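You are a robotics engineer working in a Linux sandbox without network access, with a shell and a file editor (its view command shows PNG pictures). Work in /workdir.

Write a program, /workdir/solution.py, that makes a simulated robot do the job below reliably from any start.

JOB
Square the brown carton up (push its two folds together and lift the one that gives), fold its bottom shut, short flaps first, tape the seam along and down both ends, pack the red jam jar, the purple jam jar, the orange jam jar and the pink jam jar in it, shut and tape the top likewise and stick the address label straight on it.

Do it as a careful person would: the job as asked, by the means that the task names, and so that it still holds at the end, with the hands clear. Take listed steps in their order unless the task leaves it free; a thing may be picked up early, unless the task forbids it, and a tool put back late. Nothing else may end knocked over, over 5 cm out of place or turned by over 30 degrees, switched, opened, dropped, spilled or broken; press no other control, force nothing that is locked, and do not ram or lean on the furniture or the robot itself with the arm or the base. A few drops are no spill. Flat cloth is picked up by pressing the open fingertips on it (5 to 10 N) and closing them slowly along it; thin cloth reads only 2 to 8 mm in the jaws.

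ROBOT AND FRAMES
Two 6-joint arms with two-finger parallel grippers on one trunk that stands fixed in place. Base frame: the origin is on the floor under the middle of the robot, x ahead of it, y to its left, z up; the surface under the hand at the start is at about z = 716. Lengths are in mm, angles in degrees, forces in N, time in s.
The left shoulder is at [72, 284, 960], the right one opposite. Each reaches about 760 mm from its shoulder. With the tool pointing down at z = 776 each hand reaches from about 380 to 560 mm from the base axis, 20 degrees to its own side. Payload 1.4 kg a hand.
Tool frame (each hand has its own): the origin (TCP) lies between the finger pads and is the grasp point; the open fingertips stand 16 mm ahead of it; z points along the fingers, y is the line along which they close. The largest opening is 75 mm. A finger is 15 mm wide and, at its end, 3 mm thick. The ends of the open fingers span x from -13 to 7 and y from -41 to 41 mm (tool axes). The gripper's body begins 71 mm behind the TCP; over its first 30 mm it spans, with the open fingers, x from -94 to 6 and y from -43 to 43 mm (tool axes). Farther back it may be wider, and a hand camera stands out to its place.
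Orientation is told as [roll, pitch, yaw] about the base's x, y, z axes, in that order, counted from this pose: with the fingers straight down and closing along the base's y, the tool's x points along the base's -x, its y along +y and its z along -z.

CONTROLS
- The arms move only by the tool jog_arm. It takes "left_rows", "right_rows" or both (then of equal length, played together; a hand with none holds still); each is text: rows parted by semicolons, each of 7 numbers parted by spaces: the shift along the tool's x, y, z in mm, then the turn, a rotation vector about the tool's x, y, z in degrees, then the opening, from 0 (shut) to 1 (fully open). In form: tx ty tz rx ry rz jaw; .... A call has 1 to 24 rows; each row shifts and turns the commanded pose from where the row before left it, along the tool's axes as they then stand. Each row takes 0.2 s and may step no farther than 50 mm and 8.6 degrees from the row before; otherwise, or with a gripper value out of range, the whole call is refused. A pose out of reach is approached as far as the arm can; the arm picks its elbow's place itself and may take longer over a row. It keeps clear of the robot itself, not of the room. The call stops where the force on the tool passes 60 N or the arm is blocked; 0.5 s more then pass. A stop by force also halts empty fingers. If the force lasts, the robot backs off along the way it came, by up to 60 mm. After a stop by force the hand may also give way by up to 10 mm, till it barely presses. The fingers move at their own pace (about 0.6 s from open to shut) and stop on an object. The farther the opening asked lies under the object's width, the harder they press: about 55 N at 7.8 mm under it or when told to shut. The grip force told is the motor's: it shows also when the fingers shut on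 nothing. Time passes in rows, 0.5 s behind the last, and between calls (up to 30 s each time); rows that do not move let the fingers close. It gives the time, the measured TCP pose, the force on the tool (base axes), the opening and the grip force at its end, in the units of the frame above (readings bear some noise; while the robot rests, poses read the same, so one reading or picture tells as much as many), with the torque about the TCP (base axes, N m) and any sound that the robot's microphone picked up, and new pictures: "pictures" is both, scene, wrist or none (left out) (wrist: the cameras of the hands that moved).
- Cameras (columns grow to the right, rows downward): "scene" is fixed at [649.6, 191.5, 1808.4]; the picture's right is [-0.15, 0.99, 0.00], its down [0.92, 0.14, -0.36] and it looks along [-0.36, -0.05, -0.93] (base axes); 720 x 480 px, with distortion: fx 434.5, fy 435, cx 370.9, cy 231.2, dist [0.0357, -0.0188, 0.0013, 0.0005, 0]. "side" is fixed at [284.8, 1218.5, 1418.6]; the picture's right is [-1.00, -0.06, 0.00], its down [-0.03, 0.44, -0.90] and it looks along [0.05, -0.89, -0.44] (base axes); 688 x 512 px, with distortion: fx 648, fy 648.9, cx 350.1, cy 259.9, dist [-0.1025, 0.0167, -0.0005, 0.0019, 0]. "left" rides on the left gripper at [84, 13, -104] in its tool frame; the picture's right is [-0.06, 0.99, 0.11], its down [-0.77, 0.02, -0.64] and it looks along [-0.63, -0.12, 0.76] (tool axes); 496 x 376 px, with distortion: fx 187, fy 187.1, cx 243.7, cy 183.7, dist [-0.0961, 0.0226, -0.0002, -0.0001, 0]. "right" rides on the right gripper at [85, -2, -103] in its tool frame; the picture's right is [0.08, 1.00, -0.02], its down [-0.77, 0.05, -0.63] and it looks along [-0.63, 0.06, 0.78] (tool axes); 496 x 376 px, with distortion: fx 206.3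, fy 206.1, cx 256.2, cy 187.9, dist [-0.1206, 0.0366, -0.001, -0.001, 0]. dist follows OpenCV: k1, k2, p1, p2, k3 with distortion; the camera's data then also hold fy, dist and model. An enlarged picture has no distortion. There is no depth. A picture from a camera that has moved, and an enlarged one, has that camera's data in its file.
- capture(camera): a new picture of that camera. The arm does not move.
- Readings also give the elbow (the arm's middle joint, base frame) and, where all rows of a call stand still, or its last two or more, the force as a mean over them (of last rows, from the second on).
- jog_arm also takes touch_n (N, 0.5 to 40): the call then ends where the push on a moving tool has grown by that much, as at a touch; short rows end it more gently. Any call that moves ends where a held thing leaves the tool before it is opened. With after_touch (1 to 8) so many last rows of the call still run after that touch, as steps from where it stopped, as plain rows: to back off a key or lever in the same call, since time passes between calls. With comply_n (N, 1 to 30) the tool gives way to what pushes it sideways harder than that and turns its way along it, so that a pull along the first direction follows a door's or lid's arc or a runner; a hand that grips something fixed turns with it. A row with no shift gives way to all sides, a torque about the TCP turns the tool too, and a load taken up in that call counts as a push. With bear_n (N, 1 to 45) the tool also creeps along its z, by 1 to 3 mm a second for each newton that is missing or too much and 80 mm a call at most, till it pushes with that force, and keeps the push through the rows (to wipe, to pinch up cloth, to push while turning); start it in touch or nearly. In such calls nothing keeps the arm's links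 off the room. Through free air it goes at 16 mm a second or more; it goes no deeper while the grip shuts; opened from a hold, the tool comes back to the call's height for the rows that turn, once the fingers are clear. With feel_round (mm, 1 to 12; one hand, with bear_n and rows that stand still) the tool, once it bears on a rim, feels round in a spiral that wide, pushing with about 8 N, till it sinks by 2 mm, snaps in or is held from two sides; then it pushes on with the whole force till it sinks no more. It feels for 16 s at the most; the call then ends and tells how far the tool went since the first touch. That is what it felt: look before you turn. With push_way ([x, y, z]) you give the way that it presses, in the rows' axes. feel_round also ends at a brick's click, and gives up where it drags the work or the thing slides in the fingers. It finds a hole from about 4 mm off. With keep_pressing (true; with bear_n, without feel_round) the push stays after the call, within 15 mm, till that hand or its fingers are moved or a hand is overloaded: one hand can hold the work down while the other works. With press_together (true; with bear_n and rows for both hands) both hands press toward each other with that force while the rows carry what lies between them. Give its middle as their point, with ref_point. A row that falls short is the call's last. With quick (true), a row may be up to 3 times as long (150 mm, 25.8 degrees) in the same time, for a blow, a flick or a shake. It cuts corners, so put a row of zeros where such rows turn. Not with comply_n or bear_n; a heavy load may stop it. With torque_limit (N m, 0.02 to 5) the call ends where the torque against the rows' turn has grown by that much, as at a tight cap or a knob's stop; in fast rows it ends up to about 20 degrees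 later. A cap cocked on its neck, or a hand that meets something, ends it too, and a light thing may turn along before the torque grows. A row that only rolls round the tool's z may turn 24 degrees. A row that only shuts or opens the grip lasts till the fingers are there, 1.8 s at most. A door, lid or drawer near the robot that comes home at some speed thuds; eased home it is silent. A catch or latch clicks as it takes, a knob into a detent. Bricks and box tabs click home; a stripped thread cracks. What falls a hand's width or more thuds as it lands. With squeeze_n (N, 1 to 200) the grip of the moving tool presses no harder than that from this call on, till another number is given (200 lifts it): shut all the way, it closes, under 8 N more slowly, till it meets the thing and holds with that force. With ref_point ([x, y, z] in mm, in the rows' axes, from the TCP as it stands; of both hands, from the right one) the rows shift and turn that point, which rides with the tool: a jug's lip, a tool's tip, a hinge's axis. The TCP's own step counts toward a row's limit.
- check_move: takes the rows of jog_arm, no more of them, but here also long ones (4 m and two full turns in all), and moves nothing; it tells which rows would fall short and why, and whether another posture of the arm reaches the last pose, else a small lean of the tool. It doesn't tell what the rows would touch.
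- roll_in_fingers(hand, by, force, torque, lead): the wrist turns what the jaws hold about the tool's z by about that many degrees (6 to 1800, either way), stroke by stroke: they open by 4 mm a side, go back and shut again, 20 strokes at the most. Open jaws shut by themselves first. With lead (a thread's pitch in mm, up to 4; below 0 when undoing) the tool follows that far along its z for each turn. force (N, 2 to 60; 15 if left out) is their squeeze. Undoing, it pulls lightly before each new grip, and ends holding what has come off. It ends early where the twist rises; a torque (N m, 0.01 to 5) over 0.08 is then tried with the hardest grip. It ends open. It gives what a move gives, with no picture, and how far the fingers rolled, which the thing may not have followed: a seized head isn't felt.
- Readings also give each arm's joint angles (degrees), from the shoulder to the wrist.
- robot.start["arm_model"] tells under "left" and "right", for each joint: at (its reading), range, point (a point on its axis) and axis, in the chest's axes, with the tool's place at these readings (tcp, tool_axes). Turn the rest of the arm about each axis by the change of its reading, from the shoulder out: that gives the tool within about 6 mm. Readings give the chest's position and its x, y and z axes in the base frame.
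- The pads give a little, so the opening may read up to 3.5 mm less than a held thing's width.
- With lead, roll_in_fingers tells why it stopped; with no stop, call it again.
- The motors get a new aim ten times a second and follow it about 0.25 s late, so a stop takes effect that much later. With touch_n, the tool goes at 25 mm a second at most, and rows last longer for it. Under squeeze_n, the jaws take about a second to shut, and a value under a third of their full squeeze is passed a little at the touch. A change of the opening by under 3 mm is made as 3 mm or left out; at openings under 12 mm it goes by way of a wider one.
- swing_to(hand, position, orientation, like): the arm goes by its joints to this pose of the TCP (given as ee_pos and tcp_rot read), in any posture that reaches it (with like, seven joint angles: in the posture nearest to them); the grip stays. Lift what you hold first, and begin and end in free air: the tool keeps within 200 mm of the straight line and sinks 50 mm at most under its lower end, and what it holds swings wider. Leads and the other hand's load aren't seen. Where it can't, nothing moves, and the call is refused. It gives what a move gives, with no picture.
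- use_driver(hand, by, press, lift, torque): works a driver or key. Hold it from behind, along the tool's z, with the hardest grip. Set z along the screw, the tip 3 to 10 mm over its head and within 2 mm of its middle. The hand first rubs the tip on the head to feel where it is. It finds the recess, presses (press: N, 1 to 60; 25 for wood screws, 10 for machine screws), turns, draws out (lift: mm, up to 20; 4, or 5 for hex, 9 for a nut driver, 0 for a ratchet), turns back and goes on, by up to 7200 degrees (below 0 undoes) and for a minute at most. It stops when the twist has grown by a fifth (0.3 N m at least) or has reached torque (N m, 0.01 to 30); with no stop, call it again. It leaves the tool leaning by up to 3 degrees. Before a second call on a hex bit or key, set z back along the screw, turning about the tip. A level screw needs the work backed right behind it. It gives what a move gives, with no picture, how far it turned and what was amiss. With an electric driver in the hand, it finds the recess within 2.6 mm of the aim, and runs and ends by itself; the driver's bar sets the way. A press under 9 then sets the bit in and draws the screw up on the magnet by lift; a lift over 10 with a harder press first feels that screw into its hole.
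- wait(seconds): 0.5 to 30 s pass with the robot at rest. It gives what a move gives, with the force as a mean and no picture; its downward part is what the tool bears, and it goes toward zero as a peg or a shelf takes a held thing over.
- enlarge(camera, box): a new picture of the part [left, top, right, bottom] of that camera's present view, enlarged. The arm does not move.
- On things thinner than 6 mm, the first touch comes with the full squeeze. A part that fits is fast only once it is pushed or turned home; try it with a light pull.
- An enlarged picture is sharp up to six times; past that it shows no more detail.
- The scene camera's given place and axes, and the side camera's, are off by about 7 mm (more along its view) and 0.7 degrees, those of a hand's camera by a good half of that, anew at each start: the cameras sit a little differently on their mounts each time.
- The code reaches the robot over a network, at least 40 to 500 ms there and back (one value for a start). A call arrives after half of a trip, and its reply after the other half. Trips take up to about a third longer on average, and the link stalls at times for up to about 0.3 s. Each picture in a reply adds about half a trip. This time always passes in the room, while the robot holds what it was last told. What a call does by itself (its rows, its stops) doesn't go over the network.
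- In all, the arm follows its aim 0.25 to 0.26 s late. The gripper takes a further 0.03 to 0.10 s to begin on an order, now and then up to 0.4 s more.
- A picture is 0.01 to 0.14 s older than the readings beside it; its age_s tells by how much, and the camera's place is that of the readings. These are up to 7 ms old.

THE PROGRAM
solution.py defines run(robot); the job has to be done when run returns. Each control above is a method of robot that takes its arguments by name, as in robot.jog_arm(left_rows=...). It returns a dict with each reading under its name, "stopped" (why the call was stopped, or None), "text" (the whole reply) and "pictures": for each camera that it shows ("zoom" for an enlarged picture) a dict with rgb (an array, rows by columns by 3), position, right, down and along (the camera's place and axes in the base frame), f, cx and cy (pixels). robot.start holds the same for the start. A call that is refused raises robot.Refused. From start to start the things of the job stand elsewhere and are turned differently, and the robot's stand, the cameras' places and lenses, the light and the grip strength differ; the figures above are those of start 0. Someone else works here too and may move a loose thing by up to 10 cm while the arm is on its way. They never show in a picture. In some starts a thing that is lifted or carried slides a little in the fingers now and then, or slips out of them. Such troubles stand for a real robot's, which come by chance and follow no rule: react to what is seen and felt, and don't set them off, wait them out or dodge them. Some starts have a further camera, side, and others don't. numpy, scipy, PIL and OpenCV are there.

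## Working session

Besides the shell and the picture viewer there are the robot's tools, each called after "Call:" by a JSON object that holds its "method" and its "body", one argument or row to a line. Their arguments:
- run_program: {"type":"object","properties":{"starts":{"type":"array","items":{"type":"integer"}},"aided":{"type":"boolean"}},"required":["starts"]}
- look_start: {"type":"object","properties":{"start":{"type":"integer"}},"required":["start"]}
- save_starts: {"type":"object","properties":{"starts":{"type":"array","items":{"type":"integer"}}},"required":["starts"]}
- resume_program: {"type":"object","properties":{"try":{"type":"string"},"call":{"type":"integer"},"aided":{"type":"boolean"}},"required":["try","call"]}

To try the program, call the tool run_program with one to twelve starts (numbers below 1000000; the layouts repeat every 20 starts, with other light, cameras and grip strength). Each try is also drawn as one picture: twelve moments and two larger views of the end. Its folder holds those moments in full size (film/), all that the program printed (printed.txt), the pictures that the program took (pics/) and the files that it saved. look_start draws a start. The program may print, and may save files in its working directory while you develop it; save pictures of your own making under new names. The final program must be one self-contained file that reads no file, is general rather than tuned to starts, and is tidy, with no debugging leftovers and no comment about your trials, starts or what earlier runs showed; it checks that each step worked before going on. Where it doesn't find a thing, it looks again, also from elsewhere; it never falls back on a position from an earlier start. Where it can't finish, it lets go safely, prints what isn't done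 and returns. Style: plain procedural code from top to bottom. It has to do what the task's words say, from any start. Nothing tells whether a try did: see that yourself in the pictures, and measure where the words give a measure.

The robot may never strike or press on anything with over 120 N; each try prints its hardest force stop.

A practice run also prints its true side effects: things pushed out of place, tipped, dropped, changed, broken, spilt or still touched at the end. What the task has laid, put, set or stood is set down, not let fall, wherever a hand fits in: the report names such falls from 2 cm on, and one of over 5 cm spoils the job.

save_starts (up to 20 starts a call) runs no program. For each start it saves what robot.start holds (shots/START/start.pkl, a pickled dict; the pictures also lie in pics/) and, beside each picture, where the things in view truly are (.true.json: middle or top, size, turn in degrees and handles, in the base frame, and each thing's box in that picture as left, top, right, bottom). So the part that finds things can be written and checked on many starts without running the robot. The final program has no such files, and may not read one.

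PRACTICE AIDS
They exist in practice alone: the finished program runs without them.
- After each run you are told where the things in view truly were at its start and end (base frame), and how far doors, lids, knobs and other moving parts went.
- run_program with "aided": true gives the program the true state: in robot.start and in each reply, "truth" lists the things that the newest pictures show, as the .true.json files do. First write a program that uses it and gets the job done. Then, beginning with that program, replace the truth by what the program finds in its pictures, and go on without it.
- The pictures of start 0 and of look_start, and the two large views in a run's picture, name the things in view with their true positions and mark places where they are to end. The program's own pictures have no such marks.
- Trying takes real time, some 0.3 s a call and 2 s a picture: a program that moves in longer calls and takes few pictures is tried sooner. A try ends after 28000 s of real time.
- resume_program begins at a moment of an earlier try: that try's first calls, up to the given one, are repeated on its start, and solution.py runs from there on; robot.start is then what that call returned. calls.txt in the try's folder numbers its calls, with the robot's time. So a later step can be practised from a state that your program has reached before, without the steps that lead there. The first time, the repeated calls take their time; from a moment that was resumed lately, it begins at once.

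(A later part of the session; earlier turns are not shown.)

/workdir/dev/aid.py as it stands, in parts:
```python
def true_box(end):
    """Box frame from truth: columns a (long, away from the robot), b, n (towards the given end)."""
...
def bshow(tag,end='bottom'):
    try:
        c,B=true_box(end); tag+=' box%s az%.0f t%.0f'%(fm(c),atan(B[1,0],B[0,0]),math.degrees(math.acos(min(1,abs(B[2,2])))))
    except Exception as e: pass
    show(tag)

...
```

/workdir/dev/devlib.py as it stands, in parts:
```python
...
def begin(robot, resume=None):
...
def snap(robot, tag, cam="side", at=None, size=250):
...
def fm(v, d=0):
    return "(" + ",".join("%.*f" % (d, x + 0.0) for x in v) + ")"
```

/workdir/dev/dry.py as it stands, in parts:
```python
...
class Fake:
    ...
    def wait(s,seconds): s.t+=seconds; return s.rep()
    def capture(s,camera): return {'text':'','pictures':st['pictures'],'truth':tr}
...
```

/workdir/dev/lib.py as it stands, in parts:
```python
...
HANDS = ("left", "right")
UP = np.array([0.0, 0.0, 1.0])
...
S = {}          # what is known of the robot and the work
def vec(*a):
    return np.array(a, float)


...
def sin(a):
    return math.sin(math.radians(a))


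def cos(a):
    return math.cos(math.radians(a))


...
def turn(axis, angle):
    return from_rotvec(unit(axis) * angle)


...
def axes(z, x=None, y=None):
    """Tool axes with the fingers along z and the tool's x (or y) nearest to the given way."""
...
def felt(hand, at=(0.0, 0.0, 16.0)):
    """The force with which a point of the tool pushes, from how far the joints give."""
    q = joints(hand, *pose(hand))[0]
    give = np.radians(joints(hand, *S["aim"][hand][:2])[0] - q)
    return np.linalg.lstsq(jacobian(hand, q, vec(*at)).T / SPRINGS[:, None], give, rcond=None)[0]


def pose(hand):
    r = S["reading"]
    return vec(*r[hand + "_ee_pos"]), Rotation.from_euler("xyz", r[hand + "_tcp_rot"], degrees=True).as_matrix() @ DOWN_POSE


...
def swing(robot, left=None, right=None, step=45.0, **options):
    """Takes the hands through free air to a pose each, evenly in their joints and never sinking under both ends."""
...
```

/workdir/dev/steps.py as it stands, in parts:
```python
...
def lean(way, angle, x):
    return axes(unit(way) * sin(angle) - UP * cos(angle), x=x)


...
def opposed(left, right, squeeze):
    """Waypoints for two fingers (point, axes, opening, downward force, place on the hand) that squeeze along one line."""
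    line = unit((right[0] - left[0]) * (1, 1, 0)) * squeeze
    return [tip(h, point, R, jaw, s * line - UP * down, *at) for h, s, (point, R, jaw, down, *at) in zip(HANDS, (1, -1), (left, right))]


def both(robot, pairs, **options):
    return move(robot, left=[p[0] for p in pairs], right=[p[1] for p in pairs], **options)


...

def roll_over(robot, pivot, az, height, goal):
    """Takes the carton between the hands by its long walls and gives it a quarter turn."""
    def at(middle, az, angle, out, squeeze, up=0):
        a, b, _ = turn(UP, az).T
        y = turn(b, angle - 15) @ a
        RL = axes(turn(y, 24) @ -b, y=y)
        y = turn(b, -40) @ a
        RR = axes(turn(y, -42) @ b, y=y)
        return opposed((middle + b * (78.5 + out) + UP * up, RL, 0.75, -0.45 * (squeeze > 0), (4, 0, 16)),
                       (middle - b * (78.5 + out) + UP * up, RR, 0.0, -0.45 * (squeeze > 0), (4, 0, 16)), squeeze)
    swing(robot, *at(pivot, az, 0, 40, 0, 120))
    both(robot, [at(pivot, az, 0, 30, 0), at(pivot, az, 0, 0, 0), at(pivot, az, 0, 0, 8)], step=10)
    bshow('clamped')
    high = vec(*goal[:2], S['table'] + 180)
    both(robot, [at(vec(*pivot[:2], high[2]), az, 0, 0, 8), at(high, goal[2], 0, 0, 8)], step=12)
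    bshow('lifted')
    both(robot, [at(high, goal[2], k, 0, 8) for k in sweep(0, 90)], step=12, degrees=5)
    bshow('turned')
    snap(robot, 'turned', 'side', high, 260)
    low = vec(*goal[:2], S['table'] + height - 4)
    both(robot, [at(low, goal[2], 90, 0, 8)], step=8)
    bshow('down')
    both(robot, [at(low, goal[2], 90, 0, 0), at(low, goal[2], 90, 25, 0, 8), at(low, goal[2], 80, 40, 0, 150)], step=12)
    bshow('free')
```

Call:
{"method": "resume_program", "body": {
  "try": "043_start8",
  "call": 148,
  "aided": true
}}

```text
start 8: the program ran to its end; ended at 481 s after 26 calls; force stops 0; side effects: none; picture: runs/044_start8/film.png
truly, at the start (base frame, mm): brown carton middle [490.0, 56.0, 728.0], turned -92.0 degrees; jam jar middle [404.0, -410.0, 764.0], turned 81.0 degrees; brown carton inside top [448.0, 58.0, 805.0], turned -92.0 degrees; jam jar middle [425.0, -314.0, 764.0], turned 14.0 degrees; jam jar middle [522.0, -363.0, 764.0], turned -23.0 degrees; jam jar middle [469.0, -422.0, 764.0], turned -18.0 degrees; address label middle [417.0, 453.0, 802.0], turned -76.0 degrees; hand towel middle [326.0, -770.0, 887.0], its own corners [[190.0, -1007.0, 887.0], [488.0, -983.0, 887.0], [457.0, -541.0, 887.0], [159.0, -565.0, 887.0]], 100% lying open; soap bar drawer middle [352.0, -704.0, 782.0], slid to 0.0 (shut 0.0, open 270.0); label feeder middle [442.0, 459.0, 764.0], turned -76.0 degrees; red tape gun middle [457.0, 305.0, 755.0], turned -5.0 degrees; jar tray middle [469.0, -369.0, 733.0], turned -112.0 degrees; brown carton left bottom flap middle [408.0, 84.0, 735.0], turned to 0.0 degrees (shut 90.0, open 0.0)
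truly, at the end (base frame, mm): brown carton middle [399.0, 62.0, 776.0], turned 26.0 degrees; jam jar middle [404.0, -410.0, 764.0], turned 81.0 degrees; brown carton inside top [433.0, -7.0, 734.0], turned 26.0 degrees; jam jar middle [425.0, -314.0, 764.0], turned 14.0 degrees; jam jar middle [522.0, -363.0, 764.0], turned -23.0 degrees; jam jar middle [469.0, -422.0, 764.0], turned -18.0 degrees; address label middle [417.0, 453.0, 802.0], turned -76.0 degrees; brown carton back top flap middle [461.0, -79.0, 863.0], turned to 0.9 degrees (shut 90.0, open 0.0); brown carton front top flap middle [400.0, 61.0, 863.0], turned to 0.8 degrees (shut 90.0, open 0.0); brown carton back wall middle [461.0, -79.0, 776.0], turned to 87.9 degrees (shut 90.0, open 0.0); brown carton left top flap middle [339.0, -53.0, 859.0], turned to 0.2 degrees (shut 90.0, open 0.0); brown carton right top flap middle [522.0, 36.0, 859.0], turned to 0.5 degrees (shut 90.0, open 0.0); brown carton back bottom flap middle [444.0, -45.0, 728.0], turned to 90.2 degrees (shut 90.0, open 0.0); brown carton left wall middle [338.0, -53.0, 776.0], turned to 92.1 degrees (shut 90.0, open 0.0); brown carton right wall middle [522.0, 35.0, 776.0], turned to 92.1 degrees (shut 90.0, open 0.0); brown carton front bottom flap middle [416.0, 27.0, 728.0], turned to 90.2 degrees (shut 90.0, open 0.0)
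truly, parts that move: soap bar drawer slides from 0 (shut) to 270 (open) mm: 0 at the start, 0 to 0 on the way, 0 at the end; brown carton left bottom flap turns from 90 (shut) to 0 (open) degrees: 0 at the start, 0 to 90 on the way, 89.9 at the end; brown carton back bottom flap turns from 90 (shut) to 0 (open) degrees: 90.3 at the start, 90.2 to 90.3 on the way, 90.2 at the end; brown carton back wall turns from 90 (shut) to 0 (open) degrees: 87.8 at the start, 87.8 to 87.9 on the way, 87.9 at the end; brown carton right bottom flap turns from 90 (shut) to 0 (open) degrees: 90 at the start, 89.9 to 90 on the way, 89.9 at the end; brown carton front bottom flap turns from 90 (shut) to 0 (open) degrees: 90.3 at the start, 90.2 to 90.3 on the way, 90.2 at the end; brown carton left wall turns from 90 (shut) to 0 (open) degrees: 92.2 at the start, 92.1 to 92.2 on the way, 92.1 at the end; brown carton right wall turns from 90 (shut) to 0 (open) degrees: 92.2 at the start, 92.1 to 92.2 on the way, 92.1 at the end
(array([329.5, 305.6, 747. ]), array([[ 0.3, -1. ,  0. ],
       [-1. , -0.3, -0.1],
       [ 0.1,  0. , -1. ]]), 0.7)
[158 439s/137s] clamped box(438,-8,868) az46 t16 | bbf=90 fbf=90 lbf=90 rbf=90 bw=88 lw=92 rw=92  L(390,53,866) F(11,-11,-5) g56 R(493,-63,831) F(-7,5,1) g0
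[159 442s/141s] lifted box(430,-27,937) az42 t35 | bbf=90 fbf=90 lbf=90 rbf=90 bw=88 lw=92 rw=92  L(388,34,960) F(8,-8,-5) g56 R(472,-72,881) F(-6,2,5) g0
[161 448s/150s] turned box(437,-5,890) az112 t90 | bbf=90 fbf=90 lbf=90 rbf=90 bw=88 lw=92 rw=92  L(409,72,904) F(2,-11,3) g56 R(468,-82,878) F(-4,7,4) g0
[163 451s/156s] down box(426,-10,831) az100 t89 | bbf=90 fbf=90 lbf=90 rbf=90 bw=88 lw=92 rw=92  L(388,66,832) F(5,-9,1) g56 R(477,-78,819) F(-7,6,2) g0
[164 456s/161s] free box(424,-9,830) az120 t90 | bbf=90 fbf=90 lbf=90 rbf=90 bw=88 rw=92  L(365,99,977) F(2,-3,1) g56 R(490,-109,964) F(-1,-1,1) g0
[167 463s/170s] clamped box(421,-14,845) az126 t90 | bbf=90 fbf=90 lbf=90 rbf=90 bw=88 lw=92 rw=92  L(375,48,847) F(11,-14,-6) g56 R(464,-85,825) F(-6,6,1) g0
[168 466s/173s] lifted box(421,-13,907) az125 t88 | bbf=90 fbf=90 lbf=90 rbf=90 bw=88 rw=92  L(381,40,940) F(10,-12,-5) g56 R(466,-83,888) F(-5,6,3) g0
[170 472s/184s] turned box(422,-12,879) az6 t73 | bbf=90 fbf=90 lbf=90 rbf=90 bw=88 rw=92  L(395,64,908) F(2,-10,2) g56 R(463,-87,886) F(-4,9,3) g0
[172 476s/192s] down box(437,-10,778) az23 t1 | bbf=90 fbf=90 lbf=90 rbf=90 bw=88 lw=92 rw=92  L(395,62,790) F(2,-9,-2) g56 R(469,-88,775) F(-4,10,0) g0
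[173 481s/197s] free box(430,-9,776) az26 t0 | bbf=90 fbf=90 bw=88 lw=92 rw=92  L(362,92,936) F(-0,1,-1) g56 R(484,-115,925) F(-1,-0,1) g0
```

```bash
cd /workdir && ./v 3 560
```

```text
(no output)
```

View /workdir/out/a.png

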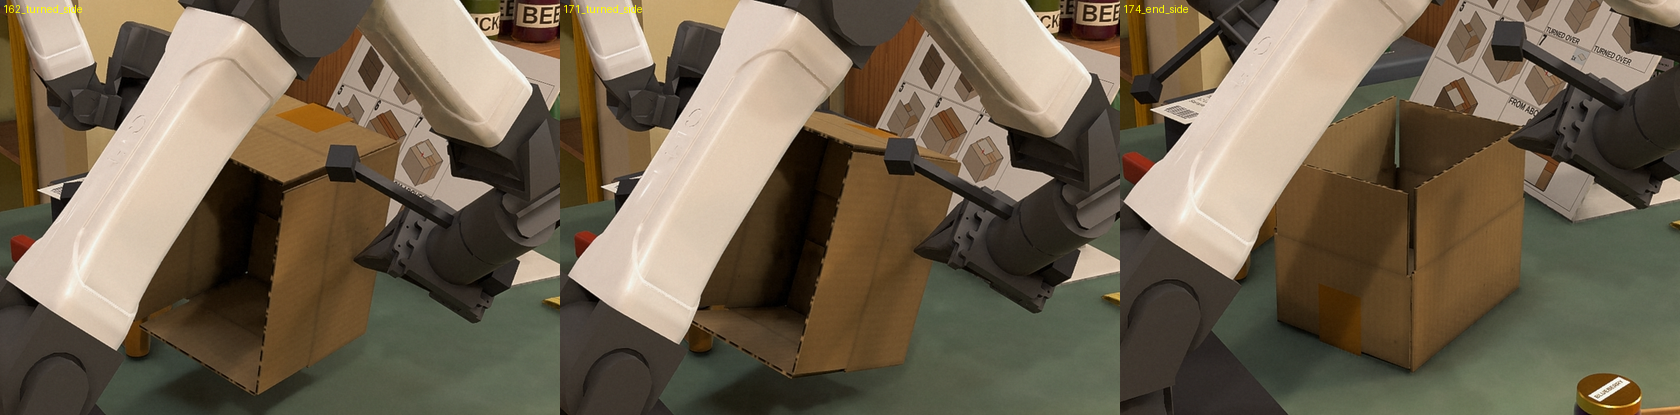

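```bash
cd /workdir && sed -n 149,158p runs/044_start8/calls.txt; python3 - <<'EOF'
s=open('dev/steps.py').read()
s=s[:s.index('def roll_over')]
s+='''def roll_over(robot, c, B, goal):
    """Takes the carton between two fingertips by its long flaps, off its middle, and lifts it so that it rolls over."""
    a, b, _ = B.T
    RL, RR = lean(-b, 52, -a), lean(turn(UP, -25) @ b, 55, -a)
    foot = vec(c[0], c[1], S['table'])

    def at(x, z, out=-8, squeeze=3.2):
        return opposed((foot + a * x + b * (78.5 + out) + UP * z, RL, 0.0, -0.13 * squeeze),
                       (foot + a * x - b * (78.5 + out) + UP * z, RR, 0.0, -0.13 * squeeze), squeeze)
    swing(robot, *at(-45, 200, 45, 0))
    both(robot, [at(-45, 50, 30, 0), at(-45, 50, 0, 0), at(-45, 50)], step=10)
    bshow('clamped')
    for x, z in ((-45, 110), (-60, 160), (-80, 200)):
        both(robot, [at(x, z)], step=8)
        bshow('lifted')
        snap(robot, 'turned', 'side', c, 260)
    for ks in ((10, 25), (35, 51)):
        both(robot, [at(-90 + 192 * sin(k), 192 * cos(k)) for k in ks], step=8)
        bshow('down')
        snap(robot, 'turned', 'side', c, 260)
    both(robot, [at(55, 121, 0, 0), at(55, 125, 30, 0), at(55, 220, 45, 0)], step=12)
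    bshow('free')
'''
open('dev/steps.py','w').write(s)
EOF
cat > dev/e13.py <<'EOF'
def run(robot):
    robot=begin(robot,('044_start8',154))
    robot.capture(camera='scene')
    c,B=true_box('bottom')
    roll_over(robot,c,B,None)
    snap(robot,'end','side',c,260)
EOF
./mk dev/aid.py dev/steps.py dev/e13.py
```

```text
149 409.9 s capture
150 413.9 s jog_arm
151 416.8 s jog_arm
152 421.4 s jog_arm
153 425.3 s jog_arm
154 426.3 s jog_arm
155 428.6 s jog_arm
156 428.8 s capture
157 433.9 s jog_arm
158 439.0 s jog_arm
```

Call:
{"method": "resume_program", "body": {
  "try": "044_start8",
  "call": 154,
  "aided": true
}}

```text
start 8: the program ran to its end; ended at 453 s after 15 calls; force stops 0; side effects: jam gun is still touched; picture: runs/045_start8/film.png
truly, at the start (base frame, mm): brown carton middle [490.0, 56.0, 728.0], turned -92.0 degrees; jam jar middle [404.0, -410.0, 764.0], turned 81.0 degrees; brown carton inside top [448.0, 58.0, 805.0], turned -92.0 degrees; jam jar middle [425.0, -314.0, 764.0], turned 14.0 degrees; jam jar middle [522.0, -363.0, 764.0], turned -23.0 degrees; jam jar middle [469.0, -422.0, 764.0], turned -18.0 degrees; address label middle [417.0, 453.0, 802.0], turned -76.0 degrees; hand towel middle [326.0, -770.0, 887.0], its own corners [[190.0, -1007.0, 887.0], [488.0, -983.0, 887.0], [457.0, -541.0, 887.0], [159.0, -565.0, 887.0]], 100% lying open; soap bar drawer middle [352.0, -704.0, 782.0], slid to 0.0 (shut 0.0, open 270.0); label feeder middle [442.0, 459.0, 764.0], turned -76.0 degrees; red tape gun middle [457.0, 305.0, 755.0], turned -5.0 degrees; jar tray middle [469.0, -369.0, 733.0], turned -112.0 degrees; brown carton left bottom flap middle [408.0, 84.0, 735.0], turned to 0.0 degrees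 (shut 90.0, open 0.0)
truly, at the end (base frame, mm): brown carton middle [473.0, 130.0, 850.0], turned -134.0 degrees; jam jar middle [404.0, -410.0, 764.0], turned 81.0 degrees; brown carton inside top [528.0, 77.0, 893.0], turned -134.0 degrees; jam jar middle [425.0, -314.0, 764.0], turned 14.0 degrees; jam jar middle [522.0, -363.0, 764.0], turned -23.0 degrees; jam jar middle [469.0, -422.0, 764.0], turned -18.0 degrees; address label middle [417.0, 453.0, 802.0], turned -76.0 degrees; red tape gun middle [355.0, 105.0, 939.0], turned -131.0 degrees; brown carton right bottom flap middle [485.0, 34.0, 895.0], turned to 89.9 degrees (shut 90.0, open 0.0); brown carton back bottom flap middle [560.0, 54.0, 898.0], turned to 90.2 degrees (shut 90.0, open 0.0); brown carton front bottom flap middle [500.0, 104.0, 899.0], turned to 90.2 degrees (shut 90.0, open 0.0); brown carton back wall middle [587.0, 28.0, 850.0], turned to 87.9 degrees (shut 90.0, open 0.0); brown carton right wall middle [459.0, 6.0, 850.0], turned to 92.1 degrees (shut 90.0, open 0.0); brown carton front top flap middle [473.0, 130.0, 764.0], turned to 1.5 degrees (shut 90.0, open 0.0); brown carton left bottom flap middle [575.0, 124.0, 895.0], turned to 89.9 degrees (shut 90.0, open 0.0); brown carton back top flap middle [587.0, 28.0, 764.0], turned to 1.3 degrees (shut 90.0, open 0.0)
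truly, parts that move: soap bar drawer slides from 0 (shut) to 270 (open) mm: 0 at the start, 0 to 0 on the way, 0 at the end; brown carton left bottom flap turns from 90 (shut) to 0 (open) degrees: 0 at the start, 0 to 90 on the way, 89.9 at the end; brown carton back bottom flap turns from 90 (shut) to 0 (open) degrees: 90.3 at the start, 90.2 to 90.3 on the way, 90.2 at the end; brown carton back wall turns from 90 (shut) to 0 (open) degrees: 87.8 at the start, 87.8 to 87.9 on the way, 87.9 at the end; brown carton right bottom flap turns from 90 (shut) to 0 (open) degrees: 90 at the start, 89.9 to 90 on the way, 89.9 at the end; brown carton front bottom flap turns from 90 (shut) to 0 (open) degrees: 90.2 at the start, 90.2 to 90.2 on the way, 90.2 at the end; brown carton left wall turns from 90 (shut) to 0 (open) degrees: 92.2 at the start, 92.2 to 92.2 on the way, 92.2 at the end; brown carton right wall turns from 90 (shut) to 0 (open) degrees: 92.2 at the start, 92.1 to 92.2 on the way, 92.1 at the end
   !! BEAM call 157 left 11 / 22 4
[157 435s/41s] clamped box(445,1,850) az47 t1 | bbf=90 fbf=90 rbf=90 btf=11 bw=88 rw=92  L(327,35,765) F(8,-11,-6) g22 R(463,-89,772) F(-5,3,0) g0
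[158 437s/45s] lifted box(447,25,879) az46 t16 | bbf=90 fbf=90 rbf=90 btf=11 bw=88 rw=92  L(326,45,804) F(5,-5,3) g22 R(462,-86,829) F(-5,2,1) g0
[160 440s/51s] lifted box(449,31,896) az34 t32 | bbf=90 fbf=90 rbf=90 btf=10 bw=88 rw=92  L(323,55,835) F(1,-7,7) g22 R(448,-92,879) F(-5,2,2) g0
[162 442s/57s] lifted box(453,23,898) az25 t37 | bbf=90 fbf=90 rbf=90 btf=4 bw=88 rw=92  L(313,59,856) F(-2,-7,12) g22 R(417,-104,922) F(-2,2,1) g0
[164 445s/64s] down box(486,67,890) az49 t35 | bbf=90 fbf=90 rbf=90 btf=5 ftf=2 bw=88 rw=92  L(351,68,864) F(6,-8,1) g22 R(489,-68,902) F(-6,4,-1) g0
[166 449s/72s] down box(542,100,874) az54 t17 | bbf=90 fbf=90 rbf=90 btf=6 bw=88 rw=92  L(410,101,823) F(6,-6,1) g22 R(548,-30,844) F(-5,5,1) g0
[168 453s/81s] free box(530,79,850) az46 t0 | bbf=90 fbf=90 lbf=90 rbf=90 bw=88 rw=92  L(394,141,926) F(0,-2,4) g22 R(556,-60,940) F(-1,-1,1) g0
```

```bash
cd /workdir && ./v 3 480
```

```text
(no output)
```

View /workdir/out/a.png

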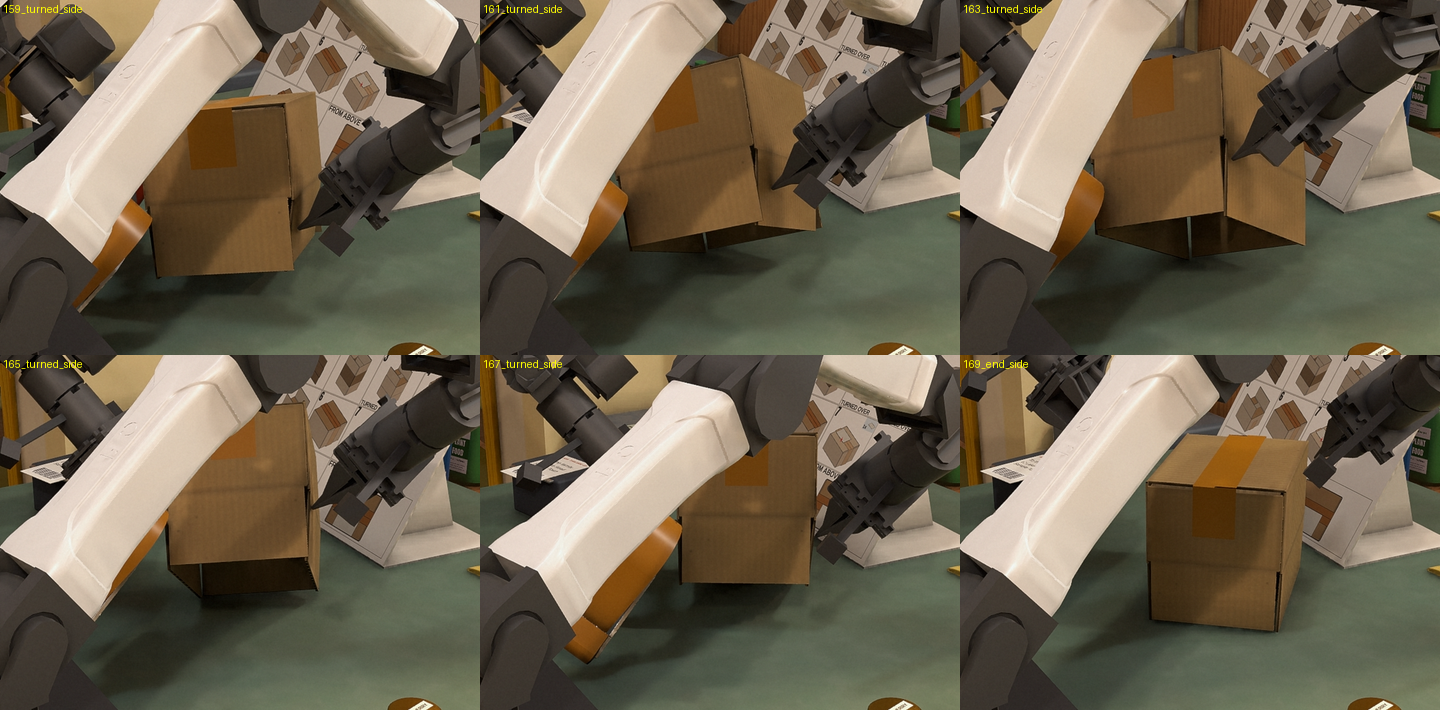

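```bash
cd /workdir && sed -i 's/154/155/' dev/e13.py && ./mk dev/aid.py dev/steps.py dev/e13.py
```

```text
(no output)
```

Call:
{"method": "resume_program", "body": {
  "try": "044_start8",
  "call": 155,
  "aided": true
}}

```text
start 8: the program ran to its end; ended at 455 s after 15 calls; force stops 0; side effects: none; picture: runs/046_start8/film.png
truly, at the start (base frame, mm): brown carton middle [490.0, 56.0, 728.0], turned -92.0 degrees; jam jar middle [404.0, -410.0, 764.0], turned 81.0 degrees; brown carton inside top [448.0, 58.0, 805.0], turned -92.0 degrees; jam jar middle [425.0, -314.0, 764.0], turned 14.0 degrees; jam jar middle [522.0, -363.0, 764.0], turned -23.0 degrees; jam jar middle [469.0, -422.0, 764.0], turned -18.0 degrees; address label middle [417.0, 453.0, 802.0], turned -76.0 degrees; hand towel middle [326.0, -770.0, 887.0], its own corners [[190.0, -1007.0, 887.0], [488.0, -983.0, 887.0], [457.0, -541.0, 887.0], [159.0, -565.0, 887.0]], 100% lying open; soap bar drawer middle [352.0, -704.0, 782.0], slid to 0.0 (shut 0.0, open 270.0); label feeder middle [442.0, 459.0, 764.0], turned -76.0 degrees; red tape gun middle [457.0, 305.0, 755.0], turned -5.0 degrees; jar tray middle [469.0, -369.0, 733.0], turned -112.0 degrees; brown carton left bottom flap middle [408.0, 84.0, 735.0], turned to 0.0 degrees (shut 90.0, open 0.0)
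truly, at the end (base frame, mm): brown carton middle [468.0, 192.0, 776.0], turned 29.0 degrees; jam jar middle [404.0, -410.0, 764.0], turned 81.0 degrees; brown carton inside top [505.0, 124.0, 734.0], turned 29.0 degrees; jam jar middle [425.0, -314.0, 764.0], turned 14.0 degrees; jam jar middle [522.0, -363.0, 764.0], turned -23.0 degrees; jam jar middle [469.0, -422.0, 764.0], turned -18.0 degrees; address label middle [417.0, 453.0, 802.0], turned -76.0 degrees; brown carton left top flap middle [412.0, 73.0, 859.0], turned to -1.5 degrees (shut 90.0, open 0.0); brown carton front top flap middle [470.0, 188.0, 863.0], turned to 6.2 degrees (shut 90.0, open 0.0); brown carton back top flap middle [537.0, 55.0, 863.0], turned to 1.3 degrees (shut 90.0, open 0.0); brown carton left wall middle [413.0, 74.0, 776.0], turned to 92.1 degrees (shut 90.0, open 0.0); brown carton back wall middle [537.0, 54.0, 776.0], turned to 87.9 degrees (shut 90.0, open 0.0); red tape gun middle [346.0, 261.0, 755.0], turned -78.0 degrees; brown carton right top flap middle [591.0, 172.0, 859.0], turned to -0.0 degrees (shut 90.0, open 0.0); brown carton left bottom flap middle [447.0, 91.0, 732.0], turned to 89.9 degrees (shut 90.0, open 0.0); brown carton front bottom flap middle [486.0, 158.0, 728.0], turned to 90.2 degrees (shut 90.0, open 0.0)
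truly, parts that move: soap bar drawer slides from 0 (shut) to 270 (open) mm: 0 at the start, 0 to 0 on the way, 0 at the end; brown carton left bottom flap turns from 90 (shut) to 0 (open) degrees: 0 at the start, 0 to 90 on the way, 89.9 at the end; brown carton back bottom flap turns from 90 (shut) to 0 (open) degrees: 90.3 at the start, 90.2 to 90.3 on the way, 90.2 at the end; brown carton back wall turns from 90 (shut) to 0 (open) degrees: 87.8 at the start, 87.8 to 87.9 on the way, 87.9 at the end; brown carton right bottom flap turns from 90 (shut) to 0 (open) degrees: 90 at the start, 89.9 to 90 on the way, 89.9 at the end; brown carton front bottom flap turns from 90 (shut) to 0 (open) degrees: 90.2 at the start, 90.2 to 90.2 on the way, 90.2 at the end; brown carton right wall turns from 90 (shut) to 0 (open) degrees: 92.2 at the start, 92.1 to 92.2 on the way, 92.1 at the end; brown carton left wall turns from 90 (shut) to 0 (open) degrees: 92.2 at the start, 92.1 to 92.2 on the way, 92.1 at the end
   !! BEAM call 158 left 11 / 22 4
[158 437s/11s] clamped box(439,-0,850) az39 t0 | bbf=90 fbf=90 lbf=90 rbf=90 btf=9 ftf=3 bw=88 rw=92  L(353,33,779) F(5,-10,-6) g0 R(452,-88,772) F(-3,3,0) g0
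[159 439s/15s] lifted box(454,22,879) az42 t23 | bbf=90 fbf=90 lbf=90 rbf=90 btf=9 ftf=3 bw=88 rw=92  L(351,35,831) F(4,-7,-2) g0 R(450,-87,829) F(-3,3,1) g0
[161 442s/19s] lifted box(451,26,888) az49 t51 | bbf=90 fbf=90 rbf=90 btf=9 ftf=3 bw=88 rw=92  L(339,25,881) F(4,-7,-2) g0 R(440,-94,878) F(-3,2,2) g0
[163 444s/24s] lifted box(430,-3,842) az29 t75 | bbf=90 fbf=90 lbf=90 rbf=90 btf=7 ftf=9 bw=88 rw=92  L(327,11,926) F(4,-7,-2) g0 R(421,-105,918) F(-3,2,2) g0
[165 447s/29s] down box(490,38,834) az34 t48 | bbf=90 lbf=90 rbf=90 btf=9 ftf=14 bw=88 lw=92 rw=92  L(388,46,920) F(4,-7,-4) g0 R(473,-60,906) F(-3,3,-1) g0
[167 451s/35s] down box(528,83,776) az19 t0 | bbf=90 fbf=90 lbf=90 rbf=90 ftf=7 bw=88 lw=92  L(452,81,883) F(2,-3,-4) g0 R(517,-8,853) F(-1,1,-0) g0
[169 455s/41s] free box(502,123,776) az29 t0 | bbf=90 fbf=90 lbf=90 ftf=6 bw=88 lw=92  L(400,133,947) F(1,-1,-1) g0 R(557,-59,942) F(-1,-2,1) g0
```

```bash
cd /workdir && ./v 3 400
```

```text
(no output)
```

View /workdir/out/a.png

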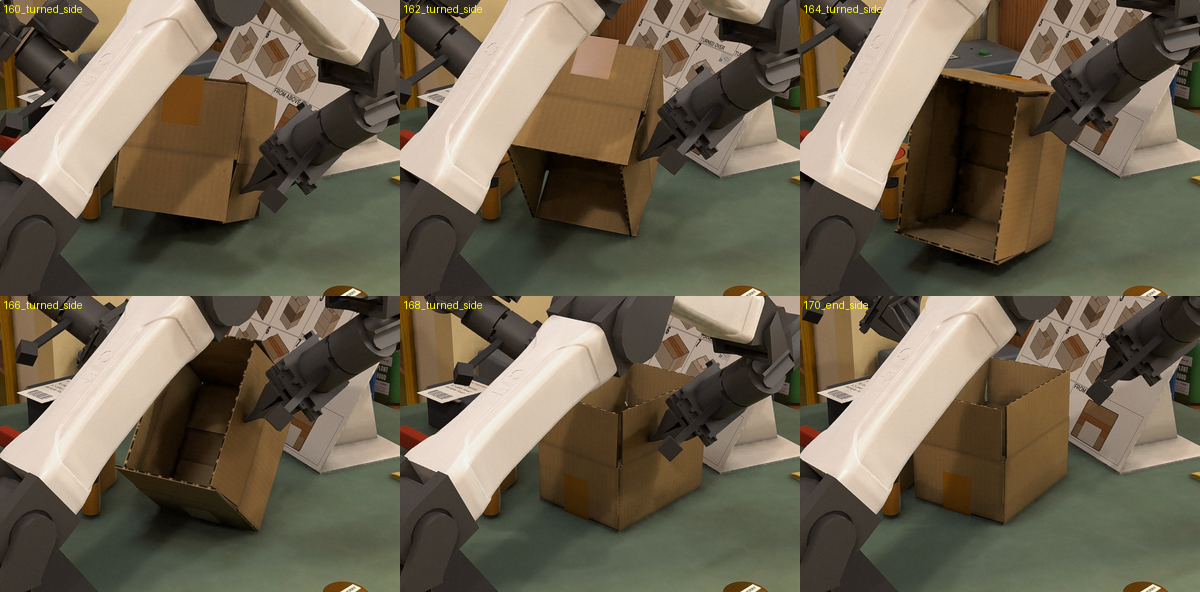

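```bash
cd /workdir && python3 - <<'EOF'
s=open('dev/steps.py').read()
s=s[:s.index('def roll_over')]
s+='''def tshow(tag, end='bottom'):
    c, B = true_box(end)
    bshow(tag + ' tips' + ''.join(fm(B.T @ (pose(h)[0] + 16 * pose(h)[1][:, 2] - c)) for h in HANDS), end)


def roll_over(robot, c, B, goal):
    """Takes the carton between two fingertips by its long flaps, off its middle, and lifts it so that it rolls over."""
    a, b, _ = B.T
    RL, RR = lean(-b, 45, -a), lean(turn(UP, -25) @ b, 50, -a)
    foot = vec(c[0], c[1], S['table'])

    def at(x, z, out=-4, squeeze=5.0):
        return opposed((foot + a * x + b * (78.5 + out) + UP * z, RL, 0.0, -0.09 * squeeze),
                       (foot + a * x - b * (78.5 + out) + UP * z, RR, 0.0, -0.09 * squeeze), squeeze)
    swing(robot, *at(-40, 200, 45, 0))
    both(robot, [at(-40, 55, 30, 0), at(-40, 55, 0, 0), at(-40, 55)], step=10)
    tshow('clamped')
    for x, z in ((-40, 110), (-50, 160), (-60, 190), (-60, 225), (-20, 185), (20, 150), (40, 120)):
        both(robot, [at(x, z)], step=8)
        tshow('lifted')
    both(robot, [at(40, 120, 0, 0), at(40, 120, 35, 0), at(40, 220, 50, 0)], step=12)
    bshow('free')
'''
open('dev/steps.py','w').write(s)
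EOF
./mk dev/aid.py dev/steps.py dev/e13.py
```

```text
(no output)
```

Call:
{"method": "resume_program", "body": {
  "try": "044_start8",
  "call": 155,
  "aided": true
}}

```text
start 8: the program ran to its end; ended at 454 s after 12 calls; force stops 0; side effects: none; picture: runs/047_start8/film.png
truly, at the start (base frame, mm): brown carton middle [490.0, 56.0, 728.0], turned -92.0 degrees; jam jar middle [404.0, -410.0, 764.0], turned 81.0 degrees; brown carton inside top [448.0, 58.0, 805.0], turned -92.0 degrees; jam jar middle [425.0, -314.0, 764.0], turned 14.0 degrees; jam jar middle [522.0, -363.0, 764.0], turned -23.0 degrees; jam jar middle [469.0, -422.0, 764.0], turned -18.0 degrees; address label middle [417.0, 453.0, 802.0], turned -76.0 degrees; hand towel middle [326.0, -770.0, 887.0], its own corners [[190.0, -1007.0, 887.0], [488.0, -983.0, 887.0], [457.0, -541.0, 887.0], [159.0, -565.0, 887.0]], 100% lying open; soap bar drawer middle [352.0, -704.0, 782.0], slid to 0.0 (shut 0.0, open 270.0); label feeder middle [442.0, 459.0, 764.0], turned -76.0 degrees; red tape gun middle [457.0, 305.0, 755.0], turned -5.0 degrees; jar tray middle [469.0, -369.0, 733.0], turned -112.0 degrees; brown carton left bottom flap middle [408.0, 84.0, 735.0], turned to 0.0 degrees (shut 90.0, open 0.0)
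truly, at the end (base frame, mm): brown carton middle [387.0, 78.0, 776.0], turned 40.0 degrees; jam jar middle [404.0, -410.0, 764.0], turned 81.0 degrees; brown carton inside top [436.0, 19.0, 734.0], turned 40.0 degrees; jam jar middle [425.0, -314.0, 764.0], turned 14.0 degrees; jam jar middle [522.0, -363.0, 764.0], turned -23.0 degrees; jam jar middle [469.0, -422.0, 764.0], turned -18.0 degrees; address label middle [417.0, 453.0, 802.0], turned -76.0 degrees; brown carton back top flap middle [486.0, -51.0, 862.0], turned to -13.4 degrees (shut 90.0, open 0.0); brown carton front top flap middle [384.0, 81.0, 862.0], turned to -6.9 degrees (shut 90.0, open 0.0); brown carton right top flap middle [512.0, 82.0, 859.0], turned to -0.0 degrees (shut 90.0, open 0.0); brown carton back wall middle [481.0, -44.0, 776.0], turned to 87.9 degrees (shut 90.0, open 0.0); brown carton left top flap middle [356.0, -48.0, 859.0], turned to 1.2 degrees (shut 90.0, open 0.0); red tape gun middle [346.0, 261.0, 755.0], turned -78.0 degrees; brown carton right wall middle [512.0, 82.0, 776.0], turned to 92.1 degrees (shut 90.0, open 0.0); brown carton back bottom flap middle [456.0, -15.0, 728.0], turned to 90.2 degrees (shut 90.0, open 0.0); brown carton front bottom flap middle [411.0, 48.0, 728.0], turned to 90.2 degrees (shut 90.0, open 0.0)
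truly, parts that move: soap bar drawer slides from 0 (shut) to 270 (open) mm: 0 at the start, 0 to 0 on the way, 0 at the end; brown carton left bottom flap turns from 90 (shut) to 0 (open) degrees: 0 at the start, 0 to 90 on the way, 89.9 at the end; brown carton back bottom flap turns from 90 (shut) to 0 (open) degrees: 90.3 at the start, 90.2 to 90.3 on the way, 90.2 at the end; brown carton back wall turns from 90 (shut) to 0 (open) degrees: 87.8 at the start, 87.8 to 87.9 on the way, 87.9 at the end; brown carton right bottom flap turns from 90 (shut) to 0 (open) degrees: 90 at the start, 89.9 to 90 on the way, 89.9 at the end; brown carton front bottom flap turns from 90 (shut) to 0 (open) degrees: 90.2 at the start, 90.2 to 90.2 on the way, 90.2 at the end; brown carton right wall turns from 90 (shut) to 0 (open) degrees: 92.2 at the start, 92.1 to 92.2 on the way, 92.1 at the end; brown carton left wall turns from 90 (shut) to 0 (open) degrees: 92.2 at the start, 92.1 to 92.2 on the way, 92.1 at the end
[158 437s/11s] clamped tips(-42,80,-65)(-41,-77,-72) box(438,1,850) az39 t0 | bbf=90 fbf=90 lbf=90 rbf=90 btf=9 bw=88 rw=92  L(356,37,786) F(5,-10,-5) g0 R(455,-84,778) F(-3,4,0) g0
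[159 439s/15s] lifted tips(-39,79,-65)(-44,-78,-70) box(454,17,880) az41 t22 | bbf=90 fbf=90 lbf=90 rbf=90 btf=9 bw=88 rw=92  L(356,39,836) F(4,-7,-2) g0 R(452,-85,829) F(-4,4,2) g0
[160 441s/18s] lifted tips(-36,79,-65)(-49,-77,-70) box(456,24,890) az49 t52 | bbf=90 fbf=90 lbf=90 rbf=90 btf=9 bw=88 rw=92  L(349,33,886) F(4,-7,-2) g0 R(445,-90,879) F(-3,3,2) g0
[161 443s/20s] lifted tips(46,-75,-77)(55,77,-75) box(435,7,848) az11 t76 | bbf=90 fbf=90 lbf=90 rbf=90 btf=8 ftf=6 bw=88 lw=92 rw=92  L(344,25,919) F(3,-6,-1) g0 R(436,-97,910) F(-3,4,1) g0
[162 444s/23s] lifted tips(56,-67,-102)(58,78,-83) box(401,-22,844) az32 t41 | bbf=90 fbf=90 lbf=90 rbf=90 btf=7 ftf=12 bw=88 lw=92 rw=92  L(346,21,959) F(3,-4,-1) g0 R(435,-94,943) F(-2,3,2) g0
[163 446s/26s] lifted tips(-1,-54,-149)(-3,68,-139) box(413,4,781) az36 t4 | bbf=90 fbf=90 lbf=90 rbf=90 ftf=2 bw=88 lw=92 rw=92  L(386,40,933) F(2,-4,-2) g0 R(457,-59,915) F(-2,2,0) g0
[164 449s/29s] lifted tips(30,-45,-124)(25,59,-126) box(421,8,776) az37 t0 | bbf=90 fbf=90 lbf=90 rbf=90 ftf=2 bw=88 lw=92 rw=92  L(418,63,900) F(2,-3,-2) g0 R(477,-24,902) F(1,2,-3) g0
[165 450s/31s] lifted tips(37,-33,-106)(27,57,-123) box(430,19,776) az39 t0 | bbf=90 fbf=90 lbf=90 rbf=90 btf=7 ftf=4 bw=88 lw=92 rw=92  L(438,68,883) F(2,-3,-4) g0 R(487,-9,899) F(2,4,-8) g0
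[166 454s/35s] free box(434,17,776) az40 t0 | bbf=90 fbf=90 rbf=90 btf=-13 ftf=-7 bw=88 lw=92 rw=92  L(385,126,946) F(0,0,0) g0 R(546,-72,944) F(0,-1,0) g0
```

View /workdir/runs/047_start8/film.png

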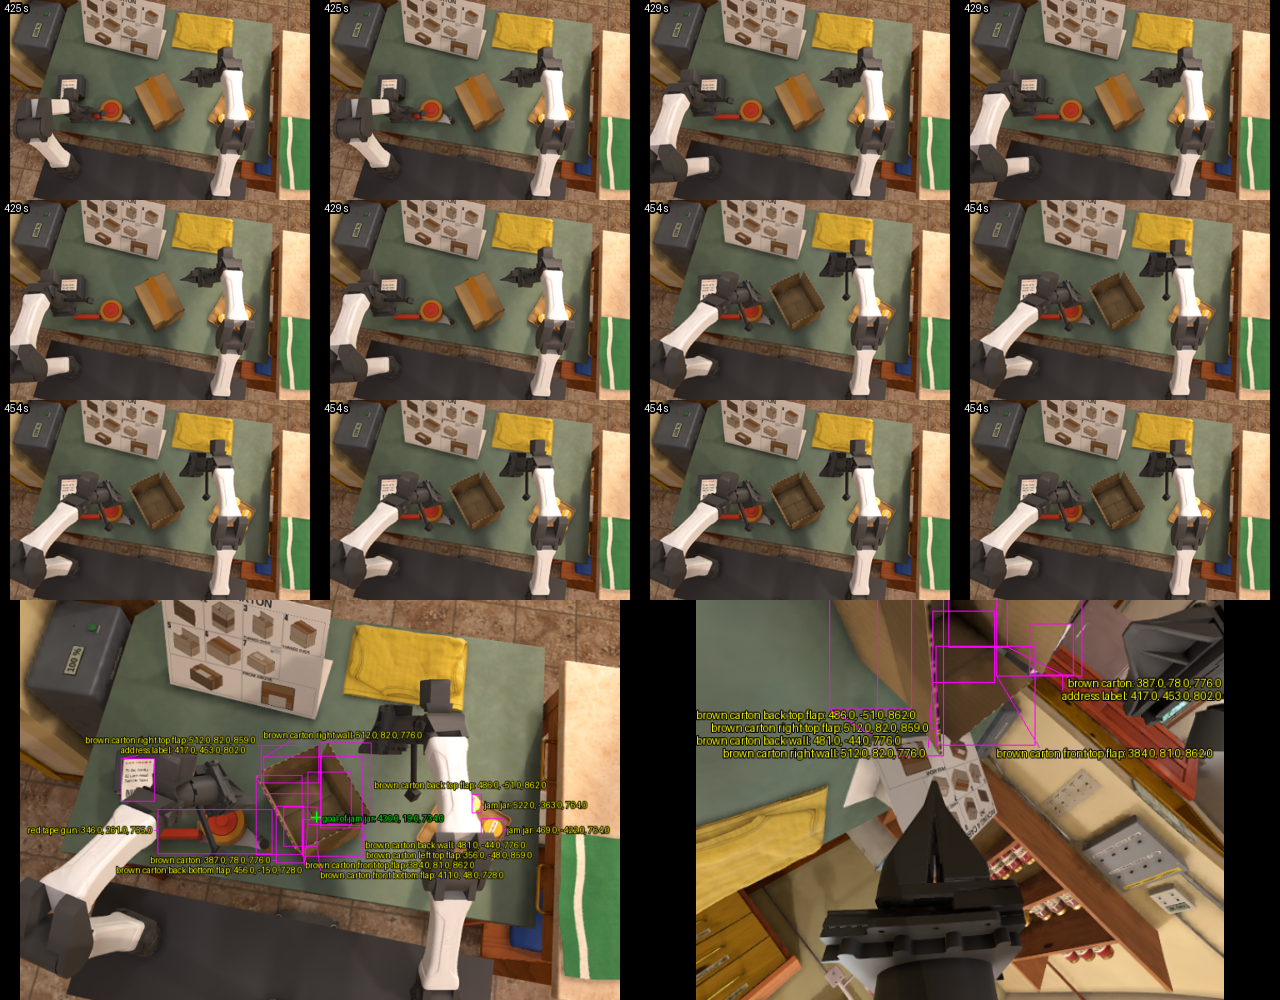

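```bash
cd /workdir && cat > dev/e13.py <<'EOF'
def run(robot):
    robot=begin(robot,('044_start8',155))
    robot.capture(camera='scene')
    c,B=true_box('bottom')
    a, b, _ = B.T
    RL, RR = lean(-b, 45, -a), lean(turn(UP, -25) @ b, 50, -a)
    foot = vec(c[0], c[1], S['table'])
    def at(x, z, out=0, squeeze=5.0):
        return opposed((foot + a * x + b * (78.5 + out) + UP * z, RL, 0.0, -0.45 * (squeeze>0)),
                       (foot + a * x - b * (78.5 + out) + UP * z, RR, 0.0, -0.45 * (squeeze>0)), squeeze)
    def sh(tag):
        c, B = true_box('bottom')
        print(tag,fm(c),*[fm(B.T @ (pose(h)[0] + 16 * pose(h)[1][:, 2] - c))+fm(B.T@felt(h),1)+' lean%.0f'%math.degrees(math.asin(abs(pose(h)[1][:,2]@B[:,1]))) for h in HANDS])
    swing(robot, *at(0, 220, 45, 0))
    both(robot, [at(0, 112, 25, 0)], step=10); sh('free')
    both(robot, [at(0, 112, 0, 0), at(0, 112)], step=10); sh('clamp')
    snap(robot,'clamp','left'); snap(robot,'clamp','right')
    both(robot, [at(0, 145)], step=10); sh('lift')
    for f in (5,4,3,2.5,2,1.5,1,0.5):
        both(robot, [at(0, 145,0,f)], step=10); robot.wait(seconds=3); sh('f%.1f'%f)
EOF
./mk dev/aid.py dev/steps.py dev/e13.py
```

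```text
(no output)
```

Call:
{"method": "resume_program", "body": {
  "try": "044_start8",
  "call": 155,
  "aided": true
}}

```text
start 8: the program ran to its end; ended at 475 s after 23 calls; force stops 0; side effects: jam carton is still touched; jam carton back is still touched; picture: runs/048_start8/film.png
truly, at the start (base frame, mm): brown carton middle [490.0, 56.0, 728.0], turned -92.0 degrees; jam jar middle [404.0, -410.0, 764.0], turned 81.0 degrees; brown carton inside top [448.0, 58.0, 805.0], turned -92.0 degrees; jam jar middle [425.0, -314.0, 764.0], turned 14.0 degrees; jam jar middle [522.0, -363.0, 764.0], turned -23.0 degrees; jam jar middle [469.0, -422.0, 764.0], turned -18.0 degrees; address label middle [417.0, 453.0, 802.0], turned -76.0 degrees; hand towel middle [326.0, -770.0, 887.0], its own corners [[190.0, -1007.0, 887.0], [488.0, -983.0, 887.0], [457.0, -541.0, 887.0], [159.0, -565.0, 887.0]], 100% lying open; soap bar drawer middle [352.0, -704.0, 782.0], slid to 0.0 (shut 0.0, open 270.0); label feeder middle [442.0, 459.0, 764.0], turned -76.0 degrees; red tape gun middle [457.0, 305.0, 755.0], turned -5.0 degrees; jar tray middle [469.0, -369.0, 733.0], turned -112.0 degrees; brown carton left bottom flap middle [408.0, 84.0, 735.0], turned to 0.0 degrees (shut 90.0, open 0.0)
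truly, at the end (base frame, mm): brown carton middle [388.0, 64.0, 861.0], turned -143.0 degrees; jam jar middle [404.0, -410.0, 764.0], turned 81.0 degrees; brown carton inside top [438.0, 6.0, 903.0], turned -143.0 degrees; jam jar middle [425.0, -314.0, 764.0], turned 14.0 degrees; jam jar middle [522.0, -363.0, 764.0], turned -23.0 degrees; jam jar middle [469.0, -422.0, 764.0], turned -18.0 degrees; address label middle [417.0, 453.0, 802.0], turned -76.0 degrees; brown carton back wall middle [485.0, -55.0, 861.0], turned to 87.8 degrees (shut 90.0, open 0.0); brown carton front bottom flap middle [416.0, 37.0, 909.0], turned to 90.1 degrees (shut 90.0, open 0.0); brown carton back bottom flap middle [467.0, -21.0, 909.0], turned to 90.1 degrees (shut 90.0, open 0.0); brown carton back top flap middle [477.0, -61.0, 776.0], turned to 1.0 degrees (shut 90.0, open 0.0); brown carton right bottom flap middle [390.0, -29.0, 913.0], turned to 89.8 degrees (shut 90.0, open 0.0); brown carton front top flap middle [381.0, 57.0, 775.0], turned to 0.7 degrees (shut 90.0, open 0.0); brown carton left bottom flap middle [492.0, 45.0, 898.0], turned to 89.8 degrees (shut 90.0, open 0.0); brown carton right wall middle [356.0, -57.0, 873.0], turned to 92.2 degrees (shut 90.0, open 0.0); brown carton left wall middle [517.0, 65.0, 849.0], turned to 92.2 degrees (shut 90.0, open 0.0)
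truly, parts that move: soap bar drawer slides from 0 (shut) to 270 (open) mm: 0 at the start, 0 to 0 on the way, 0 at the end; brown carton left bottom flap turns from 90 (shut) to 0 (open) degrees: 0 at the start, 0 to 90 on the way, 89.8 at the end; brown carton back bottom flap turns from 90 (shut) to 0 (open) degrees: 90.3 at the start, 90.1 to 90.3 on the way, 90.1 at the end; brown carton back wall turns from 90 (shut) to 0 (open) degrees: 87.8 at the start, 87.8 to 87.9 on the way, 87.8 at the end; brown carton right bottom flap turns from 90 (shut) to 0 (open) degrees: 90 at the start, 89.8 to 90 on the way, 89.8 at the end; brown carton front bottom flap turns from 90 (shut) to 0 (open) degrees: 90.2 at the start, 90.1 to 90.2 on the way, 90.1 at the end; brown carton right wall turns from 90 (shut) to 0 (open) degrees: 92.2 at the start, 92.2 to 92.2 on the way, 92.2 at the end; brown carton left wall turns from 90 (shut) to 0 (open) degrees: 92.2 at the start, 92.2 to 92.2 on the way, 92.2 at the end
free (435,2,850) (-1,105,-9)(-0.7,-4.5,-3.5) lean45 (1,-106,-10)(0.2,0.5,-1.0) lean43
clamp (435,2,850) (-0,79,-7)(-0.9,-9.8,-3.6) lean45 (-0,-83,-16)(-0.8,5.1,0.9) lean43
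lift (436,3,879) (0,79,-7)(-0.1,-5.3,-0.4) lean46 (-0,-81,-14)(-0.8,4.6,1.5) lean43
f5.0 (436,3,879) (0,79,-7)(-0.1,-5.2,-0.4) lean46 (-0,-81,-14)(-0.8,4.6,1.6) lean43
f4.0 (436,2,881) (0,79,-8)(-0.5,-5.0,-0.7) lean44 (-0,-81,-14)(0.4,4.1,0.9) lean44
f3.0 (435,3,880) (0,80,-8)(-0.5,-4.5,-0.9) lean45 (0,-81,-14)(0.2,2.8,1.0) lean44
f2.5 (435,2,879) (0,79,-8)(-0.4,-4.0,-0.8) lean45 (0,-82,-14)(-0.2,2.4,1.3) lean43
f2.0 (435,2,880) (0,80,-8)(-0.4,-4.0,-1.1) lean45 (0,-82,-15)(-0.3,1.9,1.4) lean43
f1.5 (435,3,881) (0,80,-8)(-0.4,-3.9,-1.3) lean44 (0,-82,-14)(0.3,1.8,0.8) lean43
f1.0 (439,5,877) (-0,80,-6)(-0.2,-3.4,-1.3) lean45 (-3,-82,-11)(-0.6,1.2,0.9) lean42
f0.5 (437,4,861) (-6,80,10)(-0.3,-3.2,-1.3) lean44 (-1,-83,5)(-0.2,0.7,1.0) lean44
```

```bash
cd /workdir && ./v 2 496
```

```text
(no output)
```

View /workdir/out/a.png

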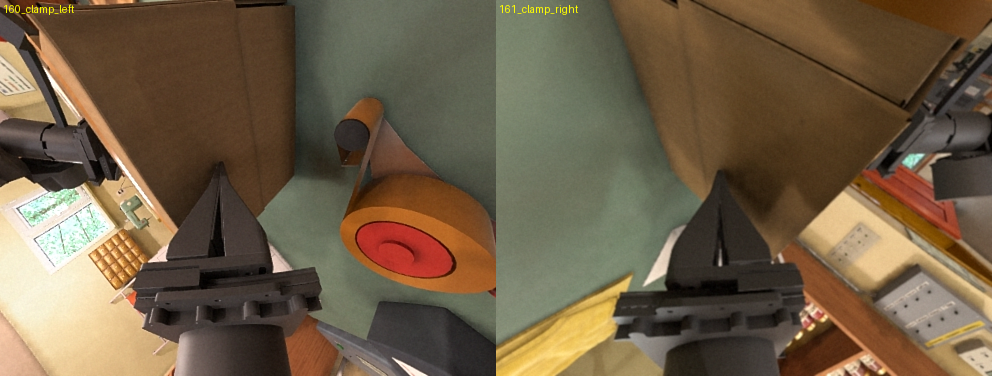

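```bash
cd /workdir && python3 - <<'EOF'
s=open('dev/steps.py').read()
s=s.replace("""    RL, RR = lean(-b, 45, -a), lean(turn(UP, -25) @ b, 50, -a)
""","""    RL, RR = [axes(turn(y, k) @ z, y=y) for y, k, z in ((turn(b, 40) @ a, 24, -b), (turn(b, -45) @ a, -42, b))]
""")
open('dev/steps.py','w').write(s)
EOF
cat > dev/e13.py <<'EOF'
def run(robot):
    robot=begin(robot,('044_start8',155))
    robot.capture(camera='scene')
    c,B=true_box('bottom')
    roll_over(robot,c,B,None)
EOF
./mk dev/aid.py dev/steps.py dev/e13.py
```

```text
(no output)
```

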